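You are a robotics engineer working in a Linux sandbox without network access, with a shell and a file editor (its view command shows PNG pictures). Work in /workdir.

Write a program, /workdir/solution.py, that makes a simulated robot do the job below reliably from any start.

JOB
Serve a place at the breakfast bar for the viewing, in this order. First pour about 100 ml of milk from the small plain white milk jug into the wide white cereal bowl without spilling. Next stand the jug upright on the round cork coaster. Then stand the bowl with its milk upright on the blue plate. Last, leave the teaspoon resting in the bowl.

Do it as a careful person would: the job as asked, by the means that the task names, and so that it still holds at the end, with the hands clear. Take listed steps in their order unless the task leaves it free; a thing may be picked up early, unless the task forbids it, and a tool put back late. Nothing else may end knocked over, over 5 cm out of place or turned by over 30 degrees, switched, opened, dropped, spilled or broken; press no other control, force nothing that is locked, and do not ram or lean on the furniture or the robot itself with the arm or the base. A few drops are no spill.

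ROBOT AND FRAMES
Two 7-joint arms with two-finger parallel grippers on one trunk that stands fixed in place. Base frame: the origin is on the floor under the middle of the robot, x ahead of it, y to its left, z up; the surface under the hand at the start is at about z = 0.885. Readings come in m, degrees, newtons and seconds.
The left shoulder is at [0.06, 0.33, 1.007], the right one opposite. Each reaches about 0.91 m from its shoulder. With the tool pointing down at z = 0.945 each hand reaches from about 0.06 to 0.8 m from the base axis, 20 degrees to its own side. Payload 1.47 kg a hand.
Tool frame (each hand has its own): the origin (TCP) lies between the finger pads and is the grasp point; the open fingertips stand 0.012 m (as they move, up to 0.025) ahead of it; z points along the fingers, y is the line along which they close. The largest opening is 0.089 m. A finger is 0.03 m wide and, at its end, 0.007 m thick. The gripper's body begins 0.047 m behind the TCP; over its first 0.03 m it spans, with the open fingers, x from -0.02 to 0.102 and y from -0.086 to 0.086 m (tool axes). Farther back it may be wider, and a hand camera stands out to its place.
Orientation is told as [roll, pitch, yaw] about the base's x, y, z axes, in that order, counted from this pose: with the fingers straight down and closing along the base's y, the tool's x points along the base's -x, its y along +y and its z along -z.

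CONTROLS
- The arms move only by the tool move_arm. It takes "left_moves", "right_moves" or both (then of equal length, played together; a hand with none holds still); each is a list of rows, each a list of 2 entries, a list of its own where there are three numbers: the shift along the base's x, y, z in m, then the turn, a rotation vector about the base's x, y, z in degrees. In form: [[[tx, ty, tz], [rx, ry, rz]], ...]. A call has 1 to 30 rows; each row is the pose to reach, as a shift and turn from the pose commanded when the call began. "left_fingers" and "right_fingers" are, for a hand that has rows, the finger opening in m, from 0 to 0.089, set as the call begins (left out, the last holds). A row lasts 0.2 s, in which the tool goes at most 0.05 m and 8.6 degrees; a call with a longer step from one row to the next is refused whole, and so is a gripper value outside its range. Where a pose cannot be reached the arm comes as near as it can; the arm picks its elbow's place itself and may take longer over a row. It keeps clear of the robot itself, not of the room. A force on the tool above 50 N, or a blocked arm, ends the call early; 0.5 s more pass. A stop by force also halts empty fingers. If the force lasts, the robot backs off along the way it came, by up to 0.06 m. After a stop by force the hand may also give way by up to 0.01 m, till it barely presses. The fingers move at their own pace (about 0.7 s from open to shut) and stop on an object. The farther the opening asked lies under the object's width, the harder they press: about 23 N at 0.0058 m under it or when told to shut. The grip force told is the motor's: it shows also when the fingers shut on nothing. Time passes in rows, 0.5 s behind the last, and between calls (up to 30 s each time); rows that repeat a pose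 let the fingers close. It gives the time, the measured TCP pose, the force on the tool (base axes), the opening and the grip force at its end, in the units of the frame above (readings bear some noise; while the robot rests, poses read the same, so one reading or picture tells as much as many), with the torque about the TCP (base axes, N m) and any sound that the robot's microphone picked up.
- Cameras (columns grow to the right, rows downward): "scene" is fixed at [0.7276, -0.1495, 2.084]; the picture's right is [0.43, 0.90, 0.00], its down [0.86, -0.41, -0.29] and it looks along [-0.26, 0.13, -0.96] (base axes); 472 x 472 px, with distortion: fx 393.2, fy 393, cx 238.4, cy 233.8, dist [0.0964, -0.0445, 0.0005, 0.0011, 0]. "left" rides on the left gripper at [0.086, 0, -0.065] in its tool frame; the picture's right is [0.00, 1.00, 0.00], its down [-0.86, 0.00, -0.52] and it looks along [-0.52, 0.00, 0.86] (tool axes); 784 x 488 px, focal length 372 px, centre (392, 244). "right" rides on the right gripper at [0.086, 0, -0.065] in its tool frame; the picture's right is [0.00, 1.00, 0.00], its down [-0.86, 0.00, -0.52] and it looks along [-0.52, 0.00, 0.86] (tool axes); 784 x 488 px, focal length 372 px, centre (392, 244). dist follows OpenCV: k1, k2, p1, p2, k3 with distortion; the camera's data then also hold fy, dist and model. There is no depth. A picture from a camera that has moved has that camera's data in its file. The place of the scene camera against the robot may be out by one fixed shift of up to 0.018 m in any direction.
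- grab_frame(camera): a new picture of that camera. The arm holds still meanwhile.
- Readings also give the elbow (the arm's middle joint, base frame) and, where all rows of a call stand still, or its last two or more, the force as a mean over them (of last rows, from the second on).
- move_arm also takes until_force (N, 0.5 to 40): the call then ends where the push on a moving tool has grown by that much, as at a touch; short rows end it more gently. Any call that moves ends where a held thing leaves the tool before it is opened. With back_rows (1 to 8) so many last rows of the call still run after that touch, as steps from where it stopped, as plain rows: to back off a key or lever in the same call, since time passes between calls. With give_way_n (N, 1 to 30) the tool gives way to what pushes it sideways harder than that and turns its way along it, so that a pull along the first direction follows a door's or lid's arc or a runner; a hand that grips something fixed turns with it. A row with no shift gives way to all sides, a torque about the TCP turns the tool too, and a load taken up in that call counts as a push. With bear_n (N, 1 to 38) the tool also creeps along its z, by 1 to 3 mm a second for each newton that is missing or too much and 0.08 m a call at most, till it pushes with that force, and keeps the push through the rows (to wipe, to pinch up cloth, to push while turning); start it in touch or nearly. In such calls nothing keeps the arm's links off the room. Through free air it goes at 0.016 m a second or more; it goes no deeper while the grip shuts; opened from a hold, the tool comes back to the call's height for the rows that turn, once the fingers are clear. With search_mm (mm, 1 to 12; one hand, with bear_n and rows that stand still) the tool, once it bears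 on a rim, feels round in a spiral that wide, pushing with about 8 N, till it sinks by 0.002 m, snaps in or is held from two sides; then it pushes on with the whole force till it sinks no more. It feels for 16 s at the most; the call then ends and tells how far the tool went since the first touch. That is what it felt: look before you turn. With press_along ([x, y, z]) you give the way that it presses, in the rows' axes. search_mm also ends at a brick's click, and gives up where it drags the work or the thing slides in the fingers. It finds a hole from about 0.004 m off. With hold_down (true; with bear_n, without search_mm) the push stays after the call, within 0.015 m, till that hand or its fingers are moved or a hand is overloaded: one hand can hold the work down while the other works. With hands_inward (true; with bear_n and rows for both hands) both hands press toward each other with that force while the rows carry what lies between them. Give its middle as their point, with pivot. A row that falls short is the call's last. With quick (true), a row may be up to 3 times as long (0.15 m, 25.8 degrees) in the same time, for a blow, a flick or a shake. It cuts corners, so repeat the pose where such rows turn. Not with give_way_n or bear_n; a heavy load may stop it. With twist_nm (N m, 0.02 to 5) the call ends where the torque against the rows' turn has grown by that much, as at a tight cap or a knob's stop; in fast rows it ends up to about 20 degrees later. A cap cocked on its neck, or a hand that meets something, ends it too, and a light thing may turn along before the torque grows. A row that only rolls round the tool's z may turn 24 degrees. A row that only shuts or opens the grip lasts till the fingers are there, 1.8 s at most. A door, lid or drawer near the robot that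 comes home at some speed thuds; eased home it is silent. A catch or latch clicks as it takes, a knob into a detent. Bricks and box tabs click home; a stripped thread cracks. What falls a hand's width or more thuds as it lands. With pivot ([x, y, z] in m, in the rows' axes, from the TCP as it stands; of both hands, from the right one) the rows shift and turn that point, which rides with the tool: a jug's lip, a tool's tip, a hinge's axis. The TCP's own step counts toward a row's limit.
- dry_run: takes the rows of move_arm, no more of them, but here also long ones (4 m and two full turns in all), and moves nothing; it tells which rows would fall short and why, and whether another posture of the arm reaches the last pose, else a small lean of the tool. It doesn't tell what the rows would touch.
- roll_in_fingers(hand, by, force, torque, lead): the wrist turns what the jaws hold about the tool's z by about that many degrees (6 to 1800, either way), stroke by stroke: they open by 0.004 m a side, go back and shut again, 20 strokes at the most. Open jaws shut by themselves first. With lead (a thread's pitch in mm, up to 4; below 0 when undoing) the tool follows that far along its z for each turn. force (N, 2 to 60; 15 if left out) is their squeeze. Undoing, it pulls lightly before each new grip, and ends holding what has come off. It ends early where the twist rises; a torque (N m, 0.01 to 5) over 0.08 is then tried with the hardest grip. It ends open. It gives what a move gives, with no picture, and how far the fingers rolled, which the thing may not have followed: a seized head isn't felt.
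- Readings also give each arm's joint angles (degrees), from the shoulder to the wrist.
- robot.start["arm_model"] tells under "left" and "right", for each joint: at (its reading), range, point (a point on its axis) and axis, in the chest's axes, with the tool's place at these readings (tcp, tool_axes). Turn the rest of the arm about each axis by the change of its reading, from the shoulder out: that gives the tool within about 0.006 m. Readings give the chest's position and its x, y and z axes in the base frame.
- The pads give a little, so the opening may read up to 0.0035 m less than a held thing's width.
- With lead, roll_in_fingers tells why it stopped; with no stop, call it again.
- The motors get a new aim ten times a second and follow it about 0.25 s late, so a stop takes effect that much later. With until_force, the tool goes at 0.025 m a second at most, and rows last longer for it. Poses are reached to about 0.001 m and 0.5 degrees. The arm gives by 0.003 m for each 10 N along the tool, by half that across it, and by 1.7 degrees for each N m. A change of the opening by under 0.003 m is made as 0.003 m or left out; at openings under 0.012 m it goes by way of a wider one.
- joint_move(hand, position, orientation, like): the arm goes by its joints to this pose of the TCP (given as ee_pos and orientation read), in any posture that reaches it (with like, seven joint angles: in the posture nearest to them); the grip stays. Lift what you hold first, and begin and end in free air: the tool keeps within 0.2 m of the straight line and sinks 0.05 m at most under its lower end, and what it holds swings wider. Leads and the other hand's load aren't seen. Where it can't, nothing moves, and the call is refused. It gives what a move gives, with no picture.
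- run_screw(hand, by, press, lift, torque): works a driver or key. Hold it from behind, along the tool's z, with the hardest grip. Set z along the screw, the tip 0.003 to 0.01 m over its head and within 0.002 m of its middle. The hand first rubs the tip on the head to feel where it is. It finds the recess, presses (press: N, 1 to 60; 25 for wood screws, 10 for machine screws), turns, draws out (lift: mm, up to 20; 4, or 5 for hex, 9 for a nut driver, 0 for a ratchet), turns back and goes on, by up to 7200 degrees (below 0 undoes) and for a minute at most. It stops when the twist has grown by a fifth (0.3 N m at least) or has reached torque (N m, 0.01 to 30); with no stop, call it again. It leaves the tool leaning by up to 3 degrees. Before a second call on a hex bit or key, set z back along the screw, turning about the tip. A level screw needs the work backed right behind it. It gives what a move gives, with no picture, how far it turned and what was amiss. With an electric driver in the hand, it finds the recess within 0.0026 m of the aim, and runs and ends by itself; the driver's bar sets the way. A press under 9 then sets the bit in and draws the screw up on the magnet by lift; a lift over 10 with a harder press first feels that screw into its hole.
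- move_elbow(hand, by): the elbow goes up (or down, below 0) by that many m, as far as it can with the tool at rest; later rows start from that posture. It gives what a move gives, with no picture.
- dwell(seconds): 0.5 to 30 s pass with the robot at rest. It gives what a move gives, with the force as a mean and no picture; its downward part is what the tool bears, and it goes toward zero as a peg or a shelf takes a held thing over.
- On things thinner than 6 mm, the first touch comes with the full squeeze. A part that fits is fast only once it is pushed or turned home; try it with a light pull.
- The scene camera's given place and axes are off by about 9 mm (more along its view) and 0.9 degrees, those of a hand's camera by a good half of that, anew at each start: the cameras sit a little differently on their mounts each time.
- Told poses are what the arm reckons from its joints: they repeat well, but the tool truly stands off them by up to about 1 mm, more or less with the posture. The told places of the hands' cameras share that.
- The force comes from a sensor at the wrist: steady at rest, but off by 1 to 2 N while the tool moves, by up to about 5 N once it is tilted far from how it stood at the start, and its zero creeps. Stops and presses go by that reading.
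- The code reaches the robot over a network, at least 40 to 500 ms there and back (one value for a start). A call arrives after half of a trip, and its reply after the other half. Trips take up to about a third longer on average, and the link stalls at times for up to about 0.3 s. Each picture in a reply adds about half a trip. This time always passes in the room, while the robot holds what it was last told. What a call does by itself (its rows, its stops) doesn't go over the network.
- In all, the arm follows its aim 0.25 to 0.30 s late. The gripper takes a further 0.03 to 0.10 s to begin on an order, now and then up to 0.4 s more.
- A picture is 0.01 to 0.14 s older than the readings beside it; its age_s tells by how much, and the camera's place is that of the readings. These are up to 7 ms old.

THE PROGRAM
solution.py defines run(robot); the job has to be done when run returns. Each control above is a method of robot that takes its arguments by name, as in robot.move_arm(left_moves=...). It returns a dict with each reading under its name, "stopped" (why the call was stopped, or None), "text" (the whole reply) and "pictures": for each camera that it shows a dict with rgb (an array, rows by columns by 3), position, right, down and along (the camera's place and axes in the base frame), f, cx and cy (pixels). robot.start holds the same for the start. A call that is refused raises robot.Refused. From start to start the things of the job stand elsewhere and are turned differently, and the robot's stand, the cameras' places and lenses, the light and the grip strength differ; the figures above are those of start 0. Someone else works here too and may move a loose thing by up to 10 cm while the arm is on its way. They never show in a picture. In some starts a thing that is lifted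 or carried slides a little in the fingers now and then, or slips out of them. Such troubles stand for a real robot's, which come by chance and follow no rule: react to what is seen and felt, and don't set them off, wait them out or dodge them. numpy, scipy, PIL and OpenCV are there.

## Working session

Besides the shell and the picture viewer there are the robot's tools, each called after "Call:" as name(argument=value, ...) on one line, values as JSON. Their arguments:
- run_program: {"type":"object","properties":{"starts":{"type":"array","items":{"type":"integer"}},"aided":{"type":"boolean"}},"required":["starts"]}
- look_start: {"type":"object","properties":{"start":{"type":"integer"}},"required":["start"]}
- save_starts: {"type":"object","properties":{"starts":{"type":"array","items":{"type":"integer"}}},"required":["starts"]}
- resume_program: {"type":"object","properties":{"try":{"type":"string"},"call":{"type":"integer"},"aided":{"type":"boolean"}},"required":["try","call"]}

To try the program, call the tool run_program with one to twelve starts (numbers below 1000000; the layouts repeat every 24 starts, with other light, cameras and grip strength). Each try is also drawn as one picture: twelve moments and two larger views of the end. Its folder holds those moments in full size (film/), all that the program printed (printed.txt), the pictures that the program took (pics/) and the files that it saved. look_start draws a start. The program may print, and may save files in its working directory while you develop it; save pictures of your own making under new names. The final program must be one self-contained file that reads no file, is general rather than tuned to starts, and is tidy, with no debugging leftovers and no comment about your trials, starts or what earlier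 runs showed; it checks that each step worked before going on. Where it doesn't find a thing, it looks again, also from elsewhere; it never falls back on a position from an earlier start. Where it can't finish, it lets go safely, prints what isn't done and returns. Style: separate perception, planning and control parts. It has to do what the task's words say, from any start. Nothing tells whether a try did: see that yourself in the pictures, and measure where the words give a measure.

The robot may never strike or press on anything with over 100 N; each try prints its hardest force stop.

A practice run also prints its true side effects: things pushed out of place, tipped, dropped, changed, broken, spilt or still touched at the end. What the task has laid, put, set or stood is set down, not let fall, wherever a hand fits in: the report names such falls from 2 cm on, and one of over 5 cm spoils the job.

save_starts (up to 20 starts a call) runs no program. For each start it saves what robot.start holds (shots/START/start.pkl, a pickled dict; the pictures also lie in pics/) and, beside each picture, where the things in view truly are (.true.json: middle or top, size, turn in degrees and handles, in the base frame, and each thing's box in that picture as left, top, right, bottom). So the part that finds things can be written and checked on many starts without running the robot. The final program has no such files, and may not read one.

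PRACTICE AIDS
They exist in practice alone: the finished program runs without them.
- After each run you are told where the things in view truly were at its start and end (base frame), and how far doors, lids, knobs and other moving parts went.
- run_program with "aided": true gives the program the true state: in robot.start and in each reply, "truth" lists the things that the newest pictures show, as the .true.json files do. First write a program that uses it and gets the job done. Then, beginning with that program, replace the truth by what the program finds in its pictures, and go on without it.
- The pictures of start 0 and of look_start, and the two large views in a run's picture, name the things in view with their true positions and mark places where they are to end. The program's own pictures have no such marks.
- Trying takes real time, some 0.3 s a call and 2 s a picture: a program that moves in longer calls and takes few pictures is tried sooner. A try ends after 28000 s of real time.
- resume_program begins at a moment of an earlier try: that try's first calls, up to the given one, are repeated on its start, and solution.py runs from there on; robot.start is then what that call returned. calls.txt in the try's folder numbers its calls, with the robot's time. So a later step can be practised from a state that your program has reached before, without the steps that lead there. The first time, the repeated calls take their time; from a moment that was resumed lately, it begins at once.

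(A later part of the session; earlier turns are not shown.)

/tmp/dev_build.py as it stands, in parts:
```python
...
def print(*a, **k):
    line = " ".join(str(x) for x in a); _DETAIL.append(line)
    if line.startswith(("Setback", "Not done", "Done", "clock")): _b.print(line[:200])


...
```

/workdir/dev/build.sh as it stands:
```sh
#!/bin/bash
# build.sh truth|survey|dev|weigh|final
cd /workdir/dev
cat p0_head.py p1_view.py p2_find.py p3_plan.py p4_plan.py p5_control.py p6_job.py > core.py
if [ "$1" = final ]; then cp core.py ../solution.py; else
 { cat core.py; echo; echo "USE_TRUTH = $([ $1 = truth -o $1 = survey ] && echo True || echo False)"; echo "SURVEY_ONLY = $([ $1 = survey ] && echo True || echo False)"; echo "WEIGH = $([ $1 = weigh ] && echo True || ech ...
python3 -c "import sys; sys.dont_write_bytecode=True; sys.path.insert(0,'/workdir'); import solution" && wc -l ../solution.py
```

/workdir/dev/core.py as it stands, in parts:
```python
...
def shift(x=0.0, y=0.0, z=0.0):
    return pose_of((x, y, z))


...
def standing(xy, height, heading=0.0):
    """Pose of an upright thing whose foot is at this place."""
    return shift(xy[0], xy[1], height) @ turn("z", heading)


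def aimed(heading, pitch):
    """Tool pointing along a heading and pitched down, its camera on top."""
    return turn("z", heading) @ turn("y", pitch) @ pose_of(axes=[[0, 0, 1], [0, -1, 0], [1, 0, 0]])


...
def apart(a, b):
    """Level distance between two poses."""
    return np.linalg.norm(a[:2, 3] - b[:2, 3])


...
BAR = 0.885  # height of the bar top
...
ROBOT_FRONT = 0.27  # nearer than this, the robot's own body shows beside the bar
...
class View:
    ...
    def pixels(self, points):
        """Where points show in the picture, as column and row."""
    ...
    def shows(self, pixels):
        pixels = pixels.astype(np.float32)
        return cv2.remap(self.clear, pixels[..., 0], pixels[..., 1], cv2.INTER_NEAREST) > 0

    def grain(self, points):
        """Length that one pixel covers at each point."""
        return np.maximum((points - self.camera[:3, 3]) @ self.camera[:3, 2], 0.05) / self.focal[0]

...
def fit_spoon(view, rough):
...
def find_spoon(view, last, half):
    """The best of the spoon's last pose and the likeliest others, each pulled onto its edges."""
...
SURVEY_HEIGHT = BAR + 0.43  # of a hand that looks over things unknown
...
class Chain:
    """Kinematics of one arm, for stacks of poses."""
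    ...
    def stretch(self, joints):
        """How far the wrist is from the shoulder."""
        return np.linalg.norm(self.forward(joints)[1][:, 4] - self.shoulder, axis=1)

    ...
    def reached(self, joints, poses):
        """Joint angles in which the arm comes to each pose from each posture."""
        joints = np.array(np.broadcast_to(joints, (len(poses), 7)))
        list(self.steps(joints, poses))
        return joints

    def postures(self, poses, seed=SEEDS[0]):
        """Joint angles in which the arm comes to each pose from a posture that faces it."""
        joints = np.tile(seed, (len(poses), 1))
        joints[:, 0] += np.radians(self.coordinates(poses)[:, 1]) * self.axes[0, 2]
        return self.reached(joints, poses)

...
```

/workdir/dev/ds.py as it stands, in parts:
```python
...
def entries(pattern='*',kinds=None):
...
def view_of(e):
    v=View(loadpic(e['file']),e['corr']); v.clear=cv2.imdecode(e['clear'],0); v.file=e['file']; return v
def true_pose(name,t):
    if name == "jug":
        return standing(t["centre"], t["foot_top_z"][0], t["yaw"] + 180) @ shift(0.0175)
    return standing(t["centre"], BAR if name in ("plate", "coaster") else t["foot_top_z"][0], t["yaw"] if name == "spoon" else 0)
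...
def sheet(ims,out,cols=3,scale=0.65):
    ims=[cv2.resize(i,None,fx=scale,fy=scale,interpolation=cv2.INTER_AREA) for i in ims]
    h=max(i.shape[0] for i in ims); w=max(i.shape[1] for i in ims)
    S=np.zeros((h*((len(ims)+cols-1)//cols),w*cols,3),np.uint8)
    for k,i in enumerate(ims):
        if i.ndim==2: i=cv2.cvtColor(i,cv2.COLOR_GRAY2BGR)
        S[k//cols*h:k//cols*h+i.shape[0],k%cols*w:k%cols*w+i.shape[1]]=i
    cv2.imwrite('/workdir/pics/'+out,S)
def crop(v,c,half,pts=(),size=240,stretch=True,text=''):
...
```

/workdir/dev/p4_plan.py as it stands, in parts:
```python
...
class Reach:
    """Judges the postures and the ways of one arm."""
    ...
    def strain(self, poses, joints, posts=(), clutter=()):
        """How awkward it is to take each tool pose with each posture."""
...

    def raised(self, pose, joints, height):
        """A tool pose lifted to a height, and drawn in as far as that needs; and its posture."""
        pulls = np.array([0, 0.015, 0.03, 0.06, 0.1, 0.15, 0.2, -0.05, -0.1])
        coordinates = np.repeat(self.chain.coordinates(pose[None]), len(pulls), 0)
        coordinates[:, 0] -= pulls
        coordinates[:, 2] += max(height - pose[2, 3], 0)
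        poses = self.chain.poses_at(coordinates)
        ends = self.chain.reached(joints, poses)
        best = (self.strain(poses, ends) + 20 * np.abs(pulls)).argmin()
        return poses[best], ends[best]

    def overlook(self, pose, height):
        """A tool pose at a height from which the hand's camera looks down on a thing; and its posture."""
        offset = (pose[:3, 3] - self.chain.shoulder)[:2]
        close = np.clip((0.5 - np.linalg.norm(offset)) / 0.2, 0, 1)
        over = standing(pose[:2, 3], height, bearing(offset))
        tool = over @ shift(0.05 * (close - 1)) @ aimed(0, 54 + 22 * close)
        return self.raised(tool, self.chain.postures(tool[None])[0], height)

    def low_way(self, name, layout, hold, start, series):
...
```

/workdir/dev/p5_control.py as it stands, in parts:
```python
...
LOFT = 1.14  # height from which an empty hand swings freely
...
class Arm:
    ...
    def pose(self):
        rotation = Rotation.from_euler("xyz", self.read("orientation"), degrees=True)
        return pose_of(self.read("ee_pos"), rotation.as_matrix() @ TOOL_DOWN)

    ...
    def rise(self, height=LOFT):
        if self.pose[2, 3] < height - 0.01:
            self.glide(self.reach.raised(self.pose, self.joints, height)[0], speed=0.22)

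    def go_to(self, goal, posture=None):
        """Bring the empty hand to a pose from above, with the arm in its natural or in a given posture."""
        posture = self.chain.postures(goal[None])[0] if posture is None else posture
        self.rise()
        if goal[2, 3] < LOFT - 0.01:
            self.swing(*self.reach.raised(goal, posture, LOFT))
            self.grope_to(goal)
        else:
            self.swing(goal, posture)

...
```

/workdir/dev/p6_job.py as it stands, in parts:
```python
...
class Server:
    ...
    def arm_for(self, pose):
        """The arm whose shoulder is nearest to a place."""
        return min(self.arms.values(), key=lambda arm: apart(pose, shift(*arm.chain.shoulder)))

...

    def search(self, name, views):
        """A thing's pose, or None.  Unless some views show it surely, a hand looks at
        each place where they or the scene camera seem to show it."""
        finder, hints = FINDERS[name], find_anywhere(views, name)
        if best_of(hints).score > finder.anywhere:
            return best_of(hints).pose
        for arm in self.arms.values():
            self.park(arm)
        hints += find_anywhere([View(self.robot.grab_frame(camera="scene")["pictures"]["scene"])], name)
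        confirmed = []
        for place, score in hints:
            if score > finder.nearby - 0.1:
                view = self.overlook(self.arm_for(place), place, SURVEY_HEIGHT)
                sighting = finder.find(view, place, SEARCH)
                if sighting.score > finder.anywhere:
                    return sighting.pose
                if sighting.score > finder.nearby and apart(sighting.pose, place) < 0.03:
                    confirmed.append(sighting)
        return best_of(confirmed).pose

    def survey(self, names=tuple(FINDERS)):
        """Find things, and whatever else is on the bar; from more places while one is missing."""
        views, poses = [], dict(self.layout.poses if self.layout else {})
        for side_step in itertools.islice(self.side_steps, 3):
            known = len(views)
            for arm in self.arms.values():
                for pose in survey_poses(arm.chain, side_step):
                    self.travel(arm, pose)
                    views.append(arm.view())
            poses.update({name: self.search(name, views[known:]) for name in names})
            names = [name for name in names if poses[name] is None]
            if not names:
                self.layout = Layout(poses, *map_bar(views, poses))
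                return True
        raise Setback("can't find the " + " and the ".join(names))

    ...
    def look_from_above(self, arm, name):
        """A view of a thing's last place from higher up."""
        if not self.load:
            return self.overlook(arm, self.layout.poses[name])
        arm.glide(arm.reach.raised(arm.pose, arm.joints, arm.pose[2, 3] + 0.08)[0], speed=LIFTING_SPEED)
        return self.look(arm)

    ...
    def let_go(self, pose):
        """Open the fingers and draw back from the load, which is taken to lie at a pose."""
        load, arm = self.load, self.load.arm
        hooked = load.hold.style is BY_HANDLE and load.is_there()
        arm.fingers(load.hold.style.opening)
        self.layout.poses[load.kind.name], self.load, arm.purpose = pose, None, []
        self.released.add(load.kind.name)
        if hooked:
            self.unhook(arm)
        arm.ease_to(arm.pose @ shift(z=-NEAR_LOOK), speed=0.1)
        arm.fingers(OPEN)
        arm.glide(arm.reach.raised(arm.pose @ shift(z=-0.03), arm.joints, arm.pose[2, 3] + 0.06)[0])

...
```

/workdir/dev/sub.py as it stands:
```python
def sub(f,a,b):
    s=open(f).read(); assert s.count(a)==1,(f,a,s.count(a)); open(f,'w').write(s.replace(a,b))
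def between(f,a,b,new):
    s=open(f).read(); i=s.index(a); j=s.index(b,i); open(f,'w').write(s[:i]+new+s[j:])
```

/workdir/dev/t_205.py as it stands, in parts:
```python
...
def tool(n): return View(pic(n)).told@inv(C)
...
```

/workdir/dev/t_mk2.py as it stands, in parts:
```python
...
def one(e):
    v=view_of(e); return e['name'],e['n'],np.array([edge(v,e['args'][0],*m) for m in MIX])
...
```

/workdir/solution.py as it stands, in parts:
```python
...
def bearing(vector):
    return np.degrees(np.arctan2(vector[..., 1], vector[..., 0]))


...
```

```bash
cd /workdir/dev; cat p2_find.py
```

```text
def calibrate_camera(view, tool):
    """How the hand's camera truly sits, from where its open fingers show."""
    shape = carried(inv(view.camera) @ tool, FINGER_OUTLINE)
    side, depth = np.linspace(-0.011, 0.011, 23), np.linspace(-0.02, 0.02, 17)
    poses = view.camera @ np.array([shift(*step) for step in box(side, side, depth)])
    soft = cv2.GaussianBlur(view.light, (0, 0), 2.5) * 0.1
    start = poses[edge_score(view, soft, shape, poses).argmax()]
    fit = fit_outline(view, view.light, shape, start, [0.004] * 3 + [0.3] * 3, (8, 5, 3, 2, 2))
    return Sighting(inv(fit.pose) @ view.camera, fit.score)


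def best_of(sightings):
    return max(sightings, key=lambda sighting: sighting.score, default=Sighting(None, 0.0))


# Each finder searches a square, given by its half side, about a thing's last pose.
def find_disc(view, last, half, shape, tinted):
    """Likely places of a round thing on the bar that differs in colour from what lies about it."""
    radius, height, sign = np.hypot(*shape.points[0, :2]), BAR + shape.points[0, 2], shape.signs[0]
    plan = Plan(view, last[:2, 3], half + radius, height, 0.003)
    inside = plan.mean_under(tinted(plan.warmth), plan.band(0.8 * radius, radius - 0.003), 0.15)
    outside = plan.mean_under(tinted(plan.warmth), plan.band(radius + 0.006, radius + 0.02), 0.15)
    tint = np.maximum(inside - outside, 0)
    found = []
    for index in plan.peaks(plan.roundness(plan.warmth, radius, sign) * tint, 2, radius):
        pose = standing(plan.xy[index], BAR)
        near = view.coarsened(pose[:3, 3], 0.001)
        fit = fit_outline(near, near.warmth, shape, pose, [0.005, 0.005, 0, 0, 0, 0], (5, 3), 0.4)
        found.append(Sighting(fit.pose, fit.score * np.sqrt(tint[index])))
    return found


def find_coaster(view, last, half):
    return best_of(find_disc(view, last, half, COASTER_OUTLINE, lambda warmth: warmth > 0.3))


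def find_plate(view, last, half):
    return best_of(find_disc(view, last, half, PLATE_OUTLINE, lambda warmth: warmth < -0.12))


def is_white(light, warmth):
    return (light > -1.0) & (np.abs(warmth - 0.08) < 0.25)


def fit_white(view, shape, poses, play, gain=1.0):
    """The best of some poses of a white thing, pulled onto its edges."""
    near = view.coarsened(moved(poses[0], shape.points).mean(axis=0))
    pose = poses[edge_score(near, gain * near.light, shape, poses, least=1).argmax()]
    fit = fit_outline(near, gain * near.light, shape, pose, play, (3, 2, 1.5), 0.75)
    inside = near.pixels(moved(fit.pose, shape.points[shape.signs > 0] * (0.85, 0.85, 1)))[None]
    white = is_white(near.sample(near.light, inside), near.sample(near.warmth, inside))
    return Sighting(fit.pose, fit.score * min(np.mean(white | ~near.shows(inside)) / 0.6, 1) ** 2)


def rim_places(view, last, half, radius, height, count):
    """Places about which a light rim lies round a darker hollow; and the last place."""
    plan = Plan(view, last[:2, 3], half + radius, last[2, 3] + height, 0.0015)
    white = plan.mean_under(is_white(plan.light, plan.warmth), plan.band(0.7 * radius, radius), 0.2)
    score = plan.roundness(plan.light, radius, 1) * white ** 2
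    return [last[:2, 3]] + [plan.xy[index] for index in plan.peaks(score, count, 0.005)]


def find_bowl(view, last, half):
    steps, play = np.linspace(-0.003, 0.003, 7), [0.003, 0.003, 0.0005, 0, 0, 0]
    guesses = np.array([shift(*step) for step in box(steps, steps, [0])])
    return best_of(fit_white(view, BOWL_OUTLINE, standing(place, last[2, 3]) @ guesses, play)
                   for place in rim_places(view, last, half, BOWL_RIM - 1.5 * BOWL_WALL, BOWL_HEIGHT, 3))


def find_jug(view, last, half):
    steps, play = np.linspace(-0.002, 0.002, 5), [0.003, 0.003, 0.0005, 0, 0, 5]
    guesses = np.array([standing(xy, 0, heading_of(last)) @ turn("z", angle)
                        for xy in box(steps, steps, [0]) for angle in range(0, 360, 8)])
    return best_of(fit_white(view, JUG_OUTLINE, standing(place, last[2, 3]) @ guesses, play, 0.5)
                   for place in rim_places(view, last, half, JUG_RIM - JUG_WALL, JUG_HEIGHT, 5))


def spoon_matches(plan, headings):
    """For each heading and place, how nearly sharp edges on the smooth bar have the spoon's shape."""
    sharp = plan.drawn(np.clip(np.hypot(*slopes(plan.view.light)) / 0.04 - 0.7, 0, 1))
    rough = np.maximum(sharp, np.clip(-plan.light / 0.3 - 1.2, 0, 1))
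    sharp = cv2.dilate(sharp, np.ones((3, 3), np.uint8))
    x, y = plan.offsets(0.09)
    scores = []
    for heading in np.radians(headings):
        along, across = np.cos(heading) * x + np.sin(heading) * y, np.cos(heading) * y - np.sin(heading) * x
        head = (np.hypot((along - 0.046) / 0.023, across / 0.0145) - 1) * 0.0145
        stem = np.hypot(np.maximum(np.abs(along + 0.022) - 0.044, 0), across) - 0.003
        beside = np.minimum(head, stem)
        flanks = [(head < 0.002) & (side * across > 0.009) for side in (1, -1)]
        parts = [plan.mean_under(sharp, part, 0.3) for part in (stem < 0, *flanks)]
        around = (beside > 0.007) * (beside < 0.018) * (1 + 8 * (np.abs(across) < 0.005))
        scores.append(np.min(parts, axis=0) - 1.5 * plan.mean_under(rough, around, 0.3))
    return np.nan_to_num(np.array(scores), nan=-2)


def fit_spoon(view, rough):
    steps = np.linspace(-0.0045, 0.0045, 7)
    guesses = np.array([standing(xy, 0, heading) for heading in range(-6, 7, 2)
                        for xy in box(2 * steps, steps, [0])])
    near = view.coarsened(rough[:3, 3], 0.001)
    dim = 0.3 * near.light
    pose = rough @ guesses[edge_score(near, dim, SPOON_OUTLINE, rough @ guesses, least=1).argmax()]
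    return fit_outline(near, dim, SPOON_OUTLINE, pose, [0.003, 0.003, 0, 0, 0, 3], (2.5, 1.5), 0.8)


def find_spoon(view, last, half):
    """The best of the spoon's last pose and the likeliest others, each pulled onto its edges."""
    plan = Plan(view.coarsened(last[:3, 3], 0.001), last[:2, 3], half + 0.09, BAR + SPOON_HEIGHT, 0.003)
    headings = np.arange(0, 360, 8)
    matches = spoon_matches(plan, headings)
    best = matches.max(axis=0)
    roughs = [standing(plan.xy[index], BAR, headings[matches[(..., *index)].argmax()])
              for index in plan.peaks(best, 3, 0.05)]
    found = []
    for rough in [standing(last[:2, 3], BAR, heading_of(last))] + roughs:
        fit = fit_spoon(view, rough)
        near = np.linalg.norm(plan.xy - fit.pose[:2, 3], axis=2) < 0.008
        alike = np.abs(wrapped(headings - heading_of(fit.pose))) < 8
        found.append(Sighting(fit.pose, fit.score * matches[alike][:, near].max(initial=0)))
    return best_of(found)


# How a thing is found, and the least scores to trust: anywhere, and near its last place.
Finder = namedtuple("Finder", "find anywhere nearby")
FINDERS = {"jug": Finder(find_jug, 0.66, 0.6), "bowl": Finder(find_bowl, 0.58, 0.36),
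           "coaster": Finder(find_coaster, 0.75, 0.45), "plate": Finder(find_plate, 0.7, 0.4),
           "spoon": Finder(find_spoon, 0.53, 0.43)}


def find_near(view, name, last, leniency=0.0):
    """The pose of a thing near its last one, or None."""
    sighting = FINDERS[name].find(view, last, SEARCH)
    return sighting.pose if sighting.score > FINDERS[name].nearby - leniency else None


def find_close_up(view, shape, pose):
    """A thing's pose, in a view so close that only a part of it shows; None if it has shifted."""
    near = view.coarsened(moved(pose, shape.points).mean(axis=0), 0.001)
    fit = fit_outline(near, 0.4 * near.light, shape, pose, [0.003, 0.003, 0, 0, 0, 3], (4, 2.5, 1.5), 0.25)
    return fit.pose if fit.score > 0.42 else None


def slides(last, tool, swings, yaws, sags):
    """Moves by which the jug's handle swings, twists and slides along its bow in the fingers."""
    pinch, eye = pose_of(tool[:3, 3], last[:3, :3]), last @ shift(*JUG_EYE)
    turns = np.array([tool @ turn("y", swing) @ inv(tool) @ pinch @ turn("z", yaw) @ inv(pinch)
                      for swing in swings for yaw in yaws])
    drops = np.array([eye @ shift(z=z) @ turn("y", sag) @ inv(eye)
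                      for sag in sags for z in (-0.003, 0, 0.003)])
    return (turns[:, None] @ drops).reshape(-1, 4, 4)


def find_held_jug(view, last, tool):
    """The pose of the jug in the fingers, or None; it is looked for farther off unless it has clearly stayed.

    Shade inside the jug can look like its rim, so sharp edges and small changes are preferred.
    """
    near = view.coarsened(moved(last, JUG_OUTLINE.points).mean(axis=0), 0.001)
    dim, pinch = 0.4 * near.light, pose_of(tool[:3, 3], last[:3, :3])
    sharp, crisp = (dim - cv2.GaussianBlur(dim, (0, 0), blur) for blur in (2, 4))
    shape = carried(inv(pinch) @ last, JUG_OUTLINE)

    def fitted(start):
        return fit_outline(near, dim, shape, start, [0.002] * 3 + [4] * 3, (3, 2, 1.5), 0.45)

    def merit(fit):
        return (fit.score + 1.5 * edge_score(near, sharp, shape, fit.pose, (-0.6, 0.6), 0.45)
                - 0.3 * np.tanh(turned_by(fit.pose, pinch) / 15))

    best = fitted(pinch)
    for angles in ((range(-16, 17, 4), (-5, 0, 5), range(-3, 22, 3)),
                   (range(-36, 37, 4), range(-36, 37, 6), range(-12, 29, 4))):
        guesses = slides(last, tool, *angles) @ pinch
        scores = np.concatenate([edge_score(near, crisp, shape, part, (-1, 1), 0.45)
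                                 for part in np.array_split(guesses, 10)])
        best = max(best, *map(fitted, guesses[np.argsort(-scores)[:6]]), key=merit)
        best = max(best, fitted(best.pose), key=merit)
        if best.score > 0.7 and turned_by(best.pose, pinch) < 5:
            break
    return best.pose @ inv(pinch) @ last if best.score > 0.5 else None


def find_anywhere(views, name):
    """The best sighting of a thing in each of some views; the surest first, and no place twice."""
    sightings = [FINDERS[name].find(view, standing(WORKPLACE, BAR), WORKPLACE_HALF) for view in views]
    found = []
    for sighting in sorted(sightings, key=lambda sighting: -sighting.score):
        if sighting.score > 0 and all(apart(sighting.pose, other.pose) > 0.04 for other in found):
            found.append(sighting)
    return found


def milk_edge(view, bowl):
    """The level in the bowl at which a creamy disc ends, and how clearly that shows."""
    levels = np.arange(0.0115, 0.046, 0.00025)
    discs = np.array([shift(z=level) @ np.diag([radius, radius, 1, 1])
                      for level, radius in zip(levels, np.interp(levels, BOWL_LEVELS, BOWL_RADII))])
    cream = cv2.GaussianBlur(view.warmth + 0.6 * view.light, (0, 0), 1.0) * 0.5
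    circle, steps = outline(ring(1, 0, 90), sign=-1), np.linspace(-0.003, 0.003, 9)
    inside = view.within(moved(bowl, ring(BOWL_RIM - 3 * BOWL_WALL, BOWL_HEIGHT, 60)))
    scores = np.max([edge_score(inside, cream, circle, bowl @ shift(*step) @ discs, least=0.4)
                     for step in box(steps, steps, [0])], axis=0)
    return levels[scores.argmax()], scores.max()


def milk_in(view, bowl):
    """Millilitres in the bowl, or None if no milk shows."""
    level, score = milk_edge(view, bowl)
    return np.interp(level, BOWL_LEVELS, BOWL_HOLDS) if score > 0.4 else None


def find_spoon_in(view, bowl):
    """The spoon in the bowl, by the contrast of a thin thing, dark or bright, that runs up to the rim."""
    near = view.coarsened(bowl[:3, 3] + (0, 0, BOWL_HEIGHT), 0.0005)
    step, count, slants = 0.002, 600, np.linspace(-2.5, 2.5, 41)
    radii = np.arange(0.04, 0.067, step)
    pixels = near.pixels(np.array([ring(radius, BOWL_HEIGHT, count) for radius in radii]) + bowl[:3, 3])
    light, seen = near.sample(near.light, pixels), near.shows(pixels)
    before, after = (light - np.roll(light, side, axis=1) for side in (12, -12))
    streak = np.maximum(np.minimum(before, after), -np.maximum(before, after)) * seen
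    lines = np.median([[np.roll(row, round(slant * (radius - BOWL_RIM) / step))
                        for radius, row in zip(radii, streak)] for slant in slants], axis=1)
    return Sighting(resting_in(bowl, 360 * lines.max(axis=0).argmax() / count), lines.max())


def crossing(views, points):
    """Where the lines meet along which each of some views sees its point."""
    rays = [point - view.camera[:3, 3] for view, point in zip(views, points)]
    across = [np.eye(3) - np.outer(ray, ray) / (ray @ ray) for ray in rays]
    return np.linalg.solve(sum(across), sum(part @ point for part, point in zip(across, points)))


def find_fallen_spoon(views, last):
    """The pose of a spoon on or against the plates, from views that show nothing else; or None."""
    sightings = [find_spoon(view, last, SEARCH) for view in views]
    if min(sighting.score for sighting in sightings) < 0.2:
        return None
    ends = [moved(sighting.pose, box((0.046, -0.046), [0], [SPOON_HEIGHT])) for sighting in sightings]
    head, tail = (crossing(views, points) for points in zip(*ends))
    if max(abs(head[2] - BAR - 0.025), abs(tail[2] - BAR - 0.025)) > 0.06:
        return None
    head[2], tail[2] = max(head[2], BAR + SPOON_HEIGHT), max(tail[2], BAR + SPOON_HEIGHT)
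    slope = np.degrees(np.arctan2((tail - head)[2], np.linalg.norm((head - tail)[:2])))
    middle = shift(*(head + tail) / 2) @ turn("z", bearing(head - tail)) @ turn("y", slope)
    return middle @ shift(z=-SPOON_HEIGHT)


def disc(radius, cell):
    size = 2 * round(radius / cell) + 1
    return cv2.getStructuringElement(cv2.MORPH_ELLIPSE, (size, size))


def bar_masks(views, xy, cell):
    """At places on the bar: whether only edges show there, and whether the plain bar does."""
    points = np.dstack([xy, np.full(xy.shape[:2], BAR)])
    edged, empty, plain = np.zeros((3, *xy.shape[:2]), bool)
    for view in views:
        pixels = view.pixels(points)
        slope = np.hypot(*slopes(cv2.GaussianBlur(view.light, (0, 0), 1.2)))
        slope = view.sample(cv2.dilate(slope, np.ones((5, 5), np.uint8)), pixels)
        smooth = view.shows(pixels) & (slope < 0.03)
        _, labels, sizes, _ = cv2.connectedComponentsWithStats(smooth.astype(np.uint8), connectivity=4)
        wide = smooth & (sizes[labels, cv2.CC_STAT_AREA] * cell ** 2 > 0.04)
        edged |= view.shows(pixels) & (slope > 0.05)
        empty |= wide
        plain |= wide & (view.sample(view.light, pixels) > -0.3)
    return edged & ~empty & (xy[..., 0] > ROBOT_FRONT), plain


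def map_bar(views, poses):
    """Where other things stand, as posts (x, y, radius, top), and places where the bar is bare."""
    cell = 0.005
    steps = np.arange(-WORKPLACE_HALF, WORKPLACE_HALF, cell)
    xy = np.stack(np.meshgrid(steps, steps), -1) + WORKPLACE
    edged, plain = bar_masks(views, xy, cell)
    for name, pose in poses.items():
        for x, radius, _ in POSTS[name]:
            edged &= np.linalg.norm(xy - (pose @ shift(x))[:2, 3], axis=2) > radius + 0.015
    solid = edged.astype(np.uint8)
    for operation, radius in ((cv2.MORPH_CLOSE, 0.03), (cv2.MORPH_OPEN, 0.03), (cv2.MORPH_CLOSE, 0.1)):
        solid = cv2.morphologyEx(solid, operation, disc(radius, cell))
    for contour in cv2.findContours(solid, cv2.RETR_EXTERNAL, cv2.CHAIN_APPROX_SIMPLE)[0]:
        cv2.fillConvexPoly(solid, cv2.convexHull(contour), 1)
    inward = cell * cv2.distanceTransform(solid, cv2.DIST_L2, 3)
    tops = BAR + np.minimum(0.06 + 1.5 * inward, CLUTTER_HEIGHT)
    clutter = np.dstack([xy, np.full(solid.shape, 0.028), tops])[::8, ::8][solid[::8, ::8] > 0]
    bare = cv2.erode((plain & (solid == 0)).astype(np.uint8), disc(LOAD_RADIUS, cell))
    return clutter, xy[::4, ::4][bare[::4, ::4] > 0]
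```

```bash
cd /workdir/dev; export OMP_NUM_THREADS=1 OPENBLAS_NUM_THREADS=1; cat > t_weak.py <<'E'
from ds import *
ims=[]
for pat in ('056_start212','056_start116','056_start119'):
    seen=set()
    for e in entries(pat,['spoon']):
        t=e['truth'].get('teaspoon')
        if not t or e['n'] in seen or e['n']>12: continue
        seen.add(e['n']); v=view_of(e); T=true_pose('spoon',t)
        if not v.shows(v.pixels(T[None,:3,3]))[0]: continue
        f=fit_spoon(v,T); s=find_spoon(v,T,0.03)
        print(pat,e['n'],'grain %.1f'%(v.grain(T[:3,3])*1000),'fit %.2f'%f.score,'all %.2f'%s.score,'out %.2f'%e['out'][1])
        ims.append(crop(v,T[:3,3],0.11,size=200,text=f"{pat[-3:]} {e['n']} {f.score:.2f} {s.score:.2f}"))
sheet(ims,'r.png',6,1.0)
E
python3 t_weak.py
```

```text
056_start212 2 grain 1.3 fit 0.67 all 0.46 out 0.44
056_start212 3 grain 1.4 fit 0.60 all 0.18 out 0.25
056_start212 5 grain 3.1 fit 0.03 all 0.33 out 0.56
056_start212 6 grain 1.4 fit 0.58 all 0.40 out 0.37
056_start212 7 grain 1.4 fit 0.76 all 0.61 out 0.36
056_start212 8 grain 1.4 fit 0.73 all 0.55 out 0.55
056_start212 9 grain 1.3 fit 0.54 all 0.16 out 0.30
056_start212 10 grain 1.4 fit 0.89 all 0.75 out 0.75
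056_start212 11 grain 1.3 fit 0.80 all 0.25 out 0.21
056_start116 1 grain 1.4 fit 0.48 all 0.06 out 0.38
056_start116 2 grain 1.3 fit 0.66 all 0.50 out 0.48
056_start116 5 grain 3.3 fit 0.76 all 0.89 out 0.89
056_start116 6 grain 1.4 fit 0.68 all 0.53 out 0.52
056_start116 7 grain 1.4 fit 0.89 all 0.02 out 0.35
056_start116 8 grain 1.4 fit 0.72 all 0.55 out 0.55
056_start119 1 grain 1.5 fit 0.76 all 0.47 out 0.47
056_start119 5 grain 3.5 fit 0.42 all 0.44 out 0.46
056_start119 6 grain 1.5 fit 0.59 all 0.42 out 0.43
056_start119 8 grain 1.5 fit 0.78 all 0.53 out 0.53
```

View /workdir/pics/r.png

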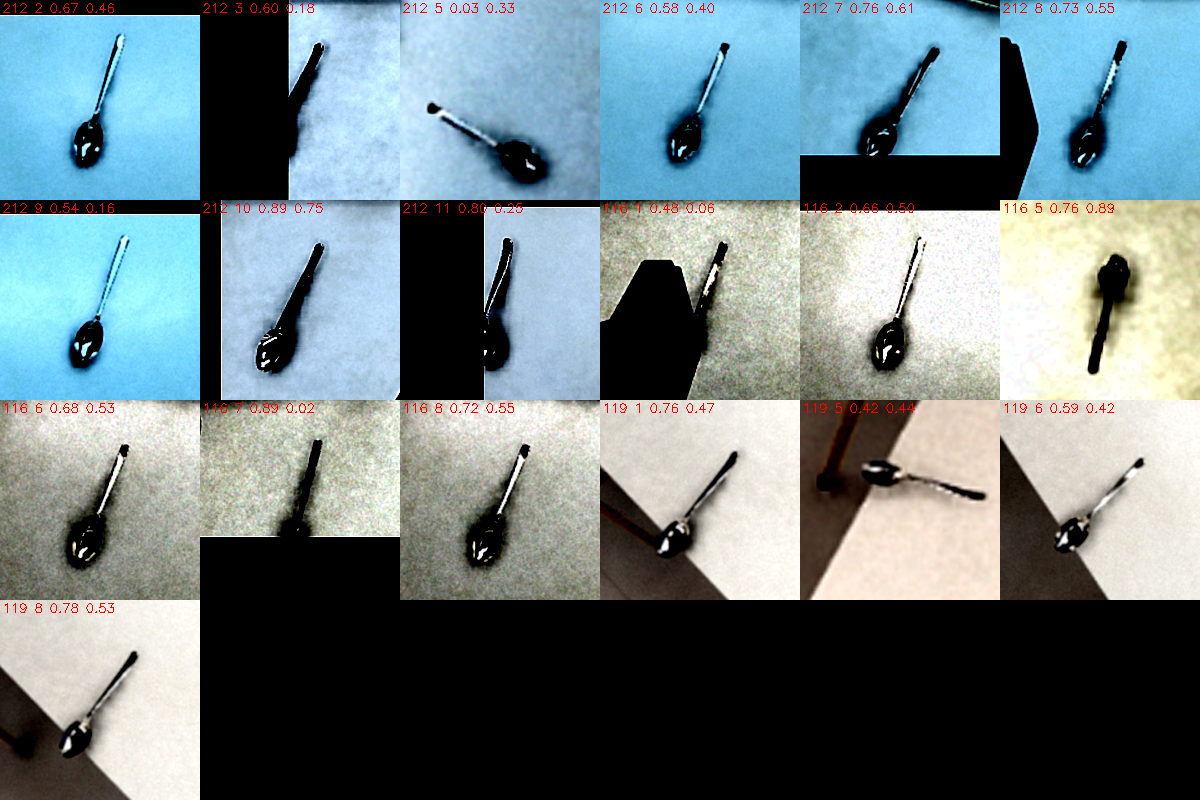

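```bash
cd /workdir/runs; for d in $(ls -d *start116 *start119); do echo $d; [ -f $d/detail.txt ] && grep -E "pic[0-9]+ spoon" $d/detail.txt | head -5 | cut -c1-140; done; cd ../dev; cat t_surv.py; cat p1_view.py | sed -n 1,140p
```

```text
042_start116
   [12] pic5 spoon:  (0.5310,0.3618,0.885) h161 s0.89 d223 err [17.   1.8  0. ] 0
   [138] pic33 spoon:  (0.5136,0.3600,0.885) h161 s0.64 d18 err [-0.4 -0.   0. ] 0
   [144] pic34 spoon:  (0.5131,0.3599,0.885) h161 s0.64 d0 err [-0.9 -0.1  0. ] 0
   [146] pic35 spoon:  (0.5139,0.3602,0.885) h161 s0.74 d1 err [-0.1  0.2  0. ] 0
   pic39 spoon in bowl 0.3264805
043_start119
   [186] pic81 spoon:  (0.7668,0.4724,0.885) h147 s0.54 d363 err [-4.2 -0.6  0. ] -1
   [292] pic109 spoon:  (0.7691,0.4751,0.885) h148 s0.64 d4 err [-1.9  2.1  0. ] 0
   [294] pic110 spoon:  (0.7705,0.4750,0.885) h149 s0.71 d1 err [-0.5  2.   0. ] 1
   pic114 spoon in bowl 0.24293181
048_start119
   [13] pic5 spoon:  (0.7678,0.4730,0.885) h148 s0.47 d3 err [-3.2  0.   0. ] -0
   [26] pic11 spoon:  (0.7669,0.4736,0.885) h148 s0.44 d2 err [-4.1  0.6  0. ] 0
   [39] pic17 spoon:  (0.7687,0.4723,0.885) h148 s0.49 d5 err [-2.3 -0.7  0. ] 0
   [52] pic23 spoon:  (0.7684,0.4727,0.885) h148 s0.45 d3 err [-2.6 -0.3  0. ] -0
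   [65] pic29 spoon:  (0.7677,0.4728,0.885) h148 s0.44 d1 err [-3.3 -0.2  0. ] 0
056_start116
   [12] pic5 spoon:  (0.5310,0.3618,0.885) h161 s0.89 d223 err [17.   1.8  0. ] 0
   [14] pic6 spoon:  (0.5103,0.3575,0.885) h161 s0.52 d2 err [-3.7 -2.5  0. ] -0
   [20] pic7 spoon: MISS (0.7948,0.1791,0.885) h4 s0.35 d113 err [ 280.8 -180.9    0. ] -157
   [22] pic8 spoon:  (0.5109,0.3571,0.885) h161 s0.55 d21 err [-3.1 -2.9  0. ] -0
   [148] pic36 spoon:  (0.5122,0.3600,0.885) h161 s0.59 d3 err [-1.8  0.   0. ] 0
056_start119
   [14] pic6 spoon: MISS (0.7650,0.4723,0.885) h149 s0.43 d1 err [-6.  -0.7  0. ] 1
   [17] pic7 spoon: MISS (-0.4249,-0.0740,0.885) h44 s0.30 d214 err [-1195.9  -547.      0. ] -104
   [27] pic8 spoon:  (0.7666,0.4708,0.885) h147 s0.53 d361 err [-4.4 -2.2  0. ] -1
   [138] pic36 spoon:  (0.7695,0.4744,0.885) h148 s0.64 d5 err [-1.5  1.4  0. ] 0
   [140] pic37 spoon:  (0.7705,0.4748,0.885) h149 s0.74 d1 err [-0.5  1.8  0. ] 1
from ds import *
def survey_of(run,find=True):
    st=pickle.load(open('/workdir/shots/0/start.pkl','rb')); V=[]; M={}
    for f in pics(run)[:4]:
        h='left' if 'left' in f else 'right'; p=st['pictures'][h]
        C=np.eye(4); C[:3,:3]=np.array([[0,1,0],[-.8556,0,-.5176],[-.5176,0,.8556]]).T; C[:3,3]=(.086,0,-.065)
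        rot=Rotation.from_euler('xyz',st[h+'_orientation'],degrees=True).as_matrix()@TOOL_DOWN
        C=inv(pose_of(st[h+'_ee_pos'],rot))@View(p).told
        q=loadpic(f); T=View(q).told@inv(C); m=calibrate_camera(View(q),T); v=View(q,m.pose); v.file=f
        for g in finger_hulls(.089): v.hide(moved(T,g))
        V.append(v)
    S={n:find_anywhere(V,n) for n in FINDERS if find}
    return st,V,S
if __name__=='__main__':
    st,V,S=survey_of(sys.argv[1]); P={n:s.pose for n,s in S.items()}
    for n,s in S.items(): print(n,s.pose[:2,3],round(heading_of(s.pose)),round(s.score,2))
    c,b=map_bar(V,P); print(len(c),len(b)); d=np.linalg.norm(c[:,:2]-P['spoon'][:2,3],axis=1); print(c[np.argsort(d)[:6]])
    sheet([draw(v,[(np.c_[c[:,:2],np.full(len(c),BAR)],(0,0,255)),(moved(P['spoon'],SPOON_OUTLINE.points),(0,255,0))]) for v in V[:2]],'s.png',2,.9)


# =============================================================================
# Perception
# =============================================================================

Sighting = namedtuple("Sighting", "pose score")
SEARCH = 0.14  # how far from its last place a thing is looked for
FAINT = 0.006  # slope, a pixel, of an edge that only just shows


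class View:
    """A picture together with the place of the camera that took it."""

    def __init__(self, picture, correction=np.eye(4)):
        self.told = pose_of(picture["position"], np.c_[picture["right"], picture["down"], picture["along"]])
        self.camera = self.told @ correction
        self.focal = np.array([picture["f"], picture.get("fy", picture["f"])])
        self.centre = np.array([picture["cx"], picture["cy"]]) - 0.5
        self.distortion = picture.get("dist")
        rgb = cv2.GaussianBlur(picture["rgb"].astype(np.float32), (0, 0), 0.8)
        grey = rgb.mean(axis=2)
        white = np.median(rgb[grey >= np.percentile(grey, 60)], axis=0)
        logs = np.log(rgb / white.astype(np.float32) + 0.05)
        self.light = logs.mean(axis=2)  # log of the brightness: near 0 on the bar
        self.warmth = logs[..., 0] - logs[..., 2]  # red against blue: near 0 on white
        self.clear = np.ones(grey.shape, np.uint8)  # 0 where something hides the bar

    def pixels(self, points):
        """Where points show in the picture, as column and row."""
        local = (points - self.camera[:3, 3]) @ self.camera[:3, :3]
        flat = np.clip(local[..., :2] / np.maximum(local[..., 2:], 1e-3), -3, 3)
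        if self.distortion is not None:
            k1, k2, p1, p2, k3 = self.distortion
            x, y = flat[..., 0], flat[..., 1]
            r = np.minimum(x * x + y * y, 1.5)
            gain = 1 + k1 * r + k2 * r ** 2 + k3 * r ** 3
            flat = np.stack([x * gain + 2 * p1 * x * y + p2 * (r + 2 * x * x),
                             y * gain + p1 * (r + 2 * y * y) + 2 * p2 * x * y], -1)
        return flat * self.focal + self.centre

    def hull(self, points):
        return cv2.convexHull(np.round(self.pixels(points)).astype(np.int32))

    def hide(self, points, margin=6):
        """Leave out of every search what the hull of these points covers."""
        cv2.fillConvexPoly(self.clear, self.hull(points), 0)
        cv2.polylines(self.clear, [self.hull(points)], True, 0, 2 * margin)

    def within(self, points):
        """This view with only what the hull of these points covers."""
        view = copy.copy(self)
        view.clear = self.clear & cv2.fillConvexPoly(np.zeros_like(self.clear), self.hull(points), 1)
        return view

    def sample(self, image, pixels):
        pixels = pixels.astype(np.float32)
        return cv2.remap(image, pixels[..., 0], pixels[..., 1], cv2.INTER_LINEAR,
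                         borderMode=cv2.BORDER_REPLICATE)

    def shows(self, pixels):
        pixels = pixels.astype(np.float32)
        return cv2.remap(self.clear, pixels[..., 0], pixels[..., 1], cv2.INTER_NEAREST) > 0

    def grain(self, points):
        """Length that one pixel covers at each point."""
        return np.maximum((points - self.camera[:3, 3]) @ self.camera[:3, 2], 0.05) / self.focal[0]

    def without(self, backdrop):
        """This view with only what has changed since an earlier one from nearly the same place.

        What was hidden in that is taken to have looked like its surroundings.
        """
        earlier, view, square = copy.copy(backdrop), copy.copy(self), np.ones((3, 3), np.uint8)
        earlier.camera = backdrop.told @ inv(self.told) @ self.camera
        marks = ring(0.1, BAR + PLATE_HEIGHT, 4) + (*self.camera[:2, 3], 0)
        warp = cv2.getPerspectiveTransform(np.float32(earlier.pixels(marks)), np.float32(self.pixels(marks)))
        before = cv2.inpaint(100 * np.exp(earlier.light), 1 - earlier.clear, 3, cv2.INPAINT_NS) / 100
        before = cv2.warpPerspective(before, warp, self.light.shape[::-1], borderMode=cv2.BORDER_REPLICATE)
        now = np.exp(self.light)
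        view.light = now - np.clip(now, cv2.erode(before, square), cv2.dilate(before, square))
        return view

    def coarsened(self, point, grain=0.0007):
        """This view with pixels that cover no less than a given length at a point."""
        scale = self.grain(point) / grain
        if scale > 0.9:
            return self
        view = copy.copy(self)
        view.light, view.warmth = (
            cv2.resize(cv2.GaussianBlur(image, (0, 0), 0.7 / scale), None, fx=scale, fy=scale)
            for image in (self.light, self.warmth))
        view.clear = cv2.resize(self.clear, None, fx=scale, fy=scale, interpolation=cv2.INTER_NEAREST)
        view.focal, view.centre = self.focal * scale, (self.centre + 0.5) * scale - 0.5
        return view


class Plan:
    """A view redrawn from above on a level plane: rows run along y, columns along x."""

    def __init__(self, view, centre, half, height, cell):
        steps = np.arange(-round(half / cell), round(half / cell) + 1) * cell
        xy = np.stack(np.meshgrid(steps + centre[0], steps + centre[1]), -1)
        points = np.dstack([xy, np.full(xy.shape[:2], height)])
        pixels = view.pixels(points)
        seen = view.shows(pixels)
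        x, y, width, depth = cv2.boundingRect(seen.astype(np.uint8))
        part = np.s_[y:y + max(depth, 1), x:x + max(width, 1)]
        self.view, self.cell, self.xy, self.pixels = view, cell, xy[part], pixels[part]
        self.seen = seen[part].astype(np.float32)
        self.blur = 0.5 * cell / np.median(view.grain(points[part]))
        self.light, self.warmth = self.drawn(view.light), self.drawn(view.warmth)

    def drawn(self, image):
        image = cv2.GaussianBlur(image, (0, 0), self.blur) if self.blur > 0.7 else image
        return self.view.sample(image, self.pixels)

    def offsets(self, reach):
        steps = np.arange(-round(reach / self.cell), round(reach / self.cell) + 1) * self.cell
        return np.meshgrid(steps, steps)

    def mean_under(self, image, kernel, least=0.35):
        """Mean of the image under a kernel at each place; NaN where too little is seen."""
        kernel = kernel.astype(np.float32) / kernel.sum()
        share = correlate(self.seen, kernel)
        total = correlate(image * self.seen, kernel)
        return np.where(share > least, total / np.maximum(share, 1e-3), np.nan)

    def band(self, inner, outer):
        radius = np.hypot(*self.offsets(outer))
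        return (radius >= inner) & (radius <= outer)

    def roundness(self, image, radius, sign=0):
        """How well edges, faint or strong, lie along a circle about each place.

        With a sign, only edges count where the image rises (1) or falls (-1) outward.
        """
        gx, gy = slopes(image - cv2.GaussianBlur(image, (0, 0), 3))
        size = np.sqrt(gx * gx + gy * gy + 0.01 ** 2)
        gx, gy = gx * self.seen / size, gy * self.seen / size
```

```bash
cd /workdir/dev; export OMP_NUM_THREADS=1 OPENBLAS_NUM_THREADS=1; python3 - <<'E'
from sub import *
sub('p2_find.py','''    found = []
    for sighting in sorted(sightings, key=lambda sighting: -sighting.score):
        if sighting.score > 0 and all(apart(sighting.pose, other.pose) > 0.04 for other in found):
            found.append(sighting)
    return found
''','''    found = []
    for sighting in sorted(sightings, key=lambda sighting: -sighting.score):
        on_bar = sighting.score > 0 and sighting.pose[0, 3] > ROBOT_FRONT / 2
        if on_bar and all(apart(sighting.pose, other.pose) > 0.04 for other in found):
            found.append(sighting)
    return found
''')
sub('p4_plan.py','''    def raised(self, pose, joints, height):
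        """A tool pose lifted to a height, and drawn in as far as that needs; and its posture."""''','''    def raised(self, pose, height, joints=None):
        """A tool pose lifted to a height, and drawn in as far as that needs; and the posture
        there, coming from a given or from the natural one."""''')
sub('p4_plan.py','''        ends = self.chain.reached(joints, poses)
        best = (self.strain''','''        ends = self.chain.postures(poses) if joints is None else self.chain.reached(joints, poses)
        best = (self.strain''')
sub('p4_plan.py','''        tool = over @ shift(0.05 * (close - 1)) @ aimed(0, 54 + 22 * close)
        return self.raised(tool, self.chain.postures(tool[None])[0], height)
''','''        return self.raised(over @ shift(0.05 * (close - 1)) @ aimed(0, 54 + 22 * close), height)
''')
sub('p5_control.py','self.reach.raised(self.pose, self.joints, height)','self.reach.raised(self.pose, height, self.joints)')
sub('p5_control.py','self.reach.raised(goal, posture, LOFT)','self.reach.raised(goal, LOFT, posture)')
sub('p6_job.py','arm.reach.raised(arm.pose, arm.joints, arm.pose[2, 3] + 0.08)','arm.reach.raised(arm.pose, arm.pose[2, 3] + 0.08, arm.joints)')
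sub('p6_job.py','arm.reach.raised(arm.pose @ shift(z=-0.03), arm.joints, arm.pose[2, 3] + 0.06)','arm.reach.raised(arm.pose @ shift(z=-0.03), arm.pose[2, 3] + 0.06, arm.joints)')
sub('p6_job.py','def search(self, name, views):','def search(self, name, views, side_step):')
sub('p6_job.py','view = self.overlook(self.arm_for(place), place, SURVEY_HEIGHT)','view = self.overlook(self.arm_for(place), shift(y=side_step) @ place, SURVEY_HEIGHT)')
sub('p6_job.py','self.search(name, views[known:])','self.search(name, views[known:], side_step)')
E
grep -n "raised(" p?_*.py w_dev.py; cat > t_over.py <<'E'
from ds import *
d=pickle.load(open('../shots/20/start.pkl','rb')); C={h:Chain(d,h) for h in('left','right')}
R={'left':Reach(C['left'],C['right'].shoulder),'right':Reach(C['right'],C['left'].shoulder)}
for H in (1.14,SURVEY_HEIGHT):
  print(H)
  for x in (0.15,0.3,0.5,0.7,0.8,0.9,1.0,1.2):
    o=[]
    for y in (0.0,0.2,0.33,0.5,0.7,0.9):
        p,j=R['left'].overlook(standing((x,y),BAR),H); o.append(f"{R['left'].strain(p[None],j[None])[0]:5.1f}/{apart(p,standing((x,y),BAR)):.2f}/{C['left'].stretch(j[None])[0]:.3f}")
    print(x,*o)
E
python3 t_over.py
```

```text
p4_plan.py:163:    def raised(self, pose, height, joints=None):
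p4_plan.py:180:        return self.raised(over @ shift(0.05 * (close - 1)) @ aimed(0, 54 + 22 * close), height)
p5_control.py:137:            self.glide(self.reach.raised(self.pose, height, self.joints)[0], speed=0.22)
p5_control.py:144:            self.swing(*self.reach.raised(goal, LOFT, posture))
p6_job.py:169:        arm.glide(arm.reach.raised(arm.pose, arm.pose[2, 3] + 0.08, arm.joints)[0], speed=LIFTING_SPEED)
p6_job.py:336:        arm.glide(arm.reach.raised(arm.pose @ shift(z=-0.03), arm.pose[2, 3] + 0.06, arm.joints)[0])
1.14
0.15   0.0/0.01/0.387   0.0/0.00/0.355   0.0/0.00/0.357   0.8/0.00/0.359   0.0/0.02/0.384   0.0/0.05/0.431
0.3   0.0/0.03/0.382   0.0/0.00/0.381   0.0/0.00/0.370   0.0/0.00/0.389   0.0/0.04/0.379   0.0/0.05/0.462
0.5   0.0/0.05/0.411   0.0/0.04/0.378   0.0/0.03/0.379   0.0/0.04/0.378   0.0/0.05/0.429   0.0/0.05/0.546
0.7   0.0/0.05/0.546   0.0/0.05/0.490   0.0/0.05/0.480   0.0/0.05/0.497   0.0/0.05/0.562   0.3/0.11/0.612
0.8   0.2/0.06/0.611   0.0/0.05/0.572   0.0/0.05/0.563   0.0/0.05/0.579   0.3/0.08/0.613   0.1/0.20/0.601
0.9   0.4/0.15/0.617   0.1/0.11/0.606   0.0/0.11/0.597   0.3/0.11/0.612   0.0/0.20/0.587   0.9/0.25/0.628
1.0   0.3/0.25/0.612   0.3/0.20/0.614   0.1/0.20/0.606   0.5/0.20/0.620   0.7/0.25/0.624 122.3/0.05/0.645
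1.2 122.1/0.05/0.643 122.8/0.05/0.648 122.9/0.05/0.646 122.8/0.05/0.647 122.2/0.06/0.644 122.1/0.05/0.643
1.315
0.15   0.0/0.01/0.548   0.0/0.00/0.530   0.0/0.00/0.531   0.0/0.00/0.532   0.0/0.02/0.542   0.0/0.05/0.563
0.3   0.0/0.03/0.537   0.0/0.00/0.547   0.0/0.00/0.540   0.0/0.00/0.553   0.0/0.04/0.532   0.0/0.05/0.588
0.5   0.0/0.05/0.548   0.0/0.04/0.529   0.0/0.03/0.532   0.0/0.04/0.527   0.0/0.05/0.562   0.3/0.11/0.614
0.7   0.3/0.11/0.614   0.2/0.05/0.610   0.1/0.05/0.601   0.4/0.05/0.615   0.9/0.11/0.627   0.3/0.25/0.612
0.8   0.3/0.20/0.614   0.2/0.15/0.608   0.1/0.15/0.601   0.3/0.15/0.614   0.8/0.20/0.626 122.8/0.05/0.646
0.9   2.0/0.25/0.643   0.2/0.25/0.608   0.1/0.25/0.601   0.3/0.25/0.612 103.7/0.25/0.649 121.7/0.00/0.638
1.0 122.0/0.08/0.642 122.5/0.05/0.647 122.9/0.05/0.645 122.0/0.05/0.643 122.8/0.05/0.648 121.8/0.08/0.640
1.2 121.8/0.08/0.640 122.6/0.06/0.648 122.7/0.07/0.649 122.0/0.08/0.642 122.1/0.08/0.643 122.4/0.06/0.646
```

```bash
cd /workdir/dev; export OMP_NUM_THREADS=1 OPENBLAS_NUM_THREADS=1; python3 - <<'E'
from sub import *
sub('p4_plan.py','''        close = np.clip((0.5 - np.linalg.norm(offset)) / 0.2, 0, 1)
        over = standing(pose[:2, 3], height, bearing(offset))
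        return self.raised(over @ shift(0.05 * (close - 1)) @ aimed(0, 54 + 22 * close), height)
''','''        radius = min(np.linalg.norm(offset), 0.8)
        close = np.clip((0.5 - radius) / 0.2, 0, 1)
        over = standing(self.chain.shoulder, height, bearing(offset)) @ shift(radius + 0.05 * (close - 1))
        return self.raised(over @ aimed(0, 54 + 22 * close), height)
''')
E
python3 t_over.py; ./build.sh final;  awk 'length>110 {print FILENAME": "FNR}' ../solution.py
```

```text
1.14
0.15   0.0/0.01/0.387   0.0/0.00/0.355   0.0/0.00/0.357   0.8/0.00/0.359   0.0/0.02/0.384   0.0/0.05/0.431
0.3   0.0/0.03/0.382   0.0/0.00/0.381   0.0/0.00/0.370   0.0/0.00/0.389   0.0/0.04/0.379   0.0/0.05/0.462
0.5   0.0/0.05/0.411   0.0/0.04/0.378   0.0/0.03/0.379   0.0/0.04/0.378   0.0/0.05/0.429   0.0/0.05/0.546
0.7   0.0/0.05/0.546   0.0/0.05/0.490   0.0/0.05/0.480   0.0/0.05/0.497   0.0/0.05/0.562   0.4/0.11/0.615
0.8   0.4/0.06/0.615   0.0/0.05/0.572   0.0/0.05/0.563   0.0/0.05/0.579   0.4/0.08/0.615   0.4/0.18/0.615
0.9   0.4/0.15/0.615   0.4/0.10/0.615   0.4/0.09/0.615   0.4/0.11/0.615   0.4/0.17/0.615   0.4/0.27/0.615
1.0   0.4/0.25/0.615   0.4/0.20/0.615   0.4/0.19/0.615   0.4/0.21/0.615   0.4/0.26/0.615   0.4/0.35/0.615
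1.2   0.4/0.44/0.615   0.4/0.40/0.615   0.4/0.39/0.615   0.4/0.40/0.615   0.4/0.45/0.615   0.4/0.52/0.615
1.315
0.15   0.0/0.01/0.548   0.0/0.00/0.530   0.0/0.00/0.531   0.0/0.00/0.532   0.0/0.02/0.542   0.0/0.05/0.563
0.3   0.0/0.03/0.537   0.0/0.00/0.547   0.0/0.00/0.540   0.0/0.00/0.553   0.0/0.04/0.532   0.0/0.05/0.588
0.5   0.0/0.05/0.548   0.0/0.04/0.529   0.0/0.03/0.532   0.0/0.04/0.527   0.0/0.05/0.562   0.3/0.11/0.614
0.7   0.3/0.11/0.614   0.2/0.05/0.610   0.1/0.05/0.601   0.4/0.05/0.615   0.9/0.11/0.627   0.2/0.26/0.608
0.8   0.2/0.21/0.608   0.2/0.15/0.608   0.1/0.15/0.601   0.3/0.15/0.614   0.2/0.23/0.608   0.2/0.33/0.608
0.9   0.2/0.30/0.608   0.2/0.25/0.608   0.2/0.24/0.608   0.2/0.26/0.608   0.2/0.32/0.608   0.2/0.42/0.608
1.0   0.2/0.40/0.608   0.2/0.35/0.608   0.2/0.34/0.608   0.2/0.36/0.608   0.2/0.41/0.608   0.2/0.50/0.608
1.2   0.2/0.59/0.608   0.2/0.55/0.608   0.2/0.54/0.608   0.2/0.55/0.608   0.2/0.60/0.608   0.2/0.67/0.608
2070 ../solution.py
```

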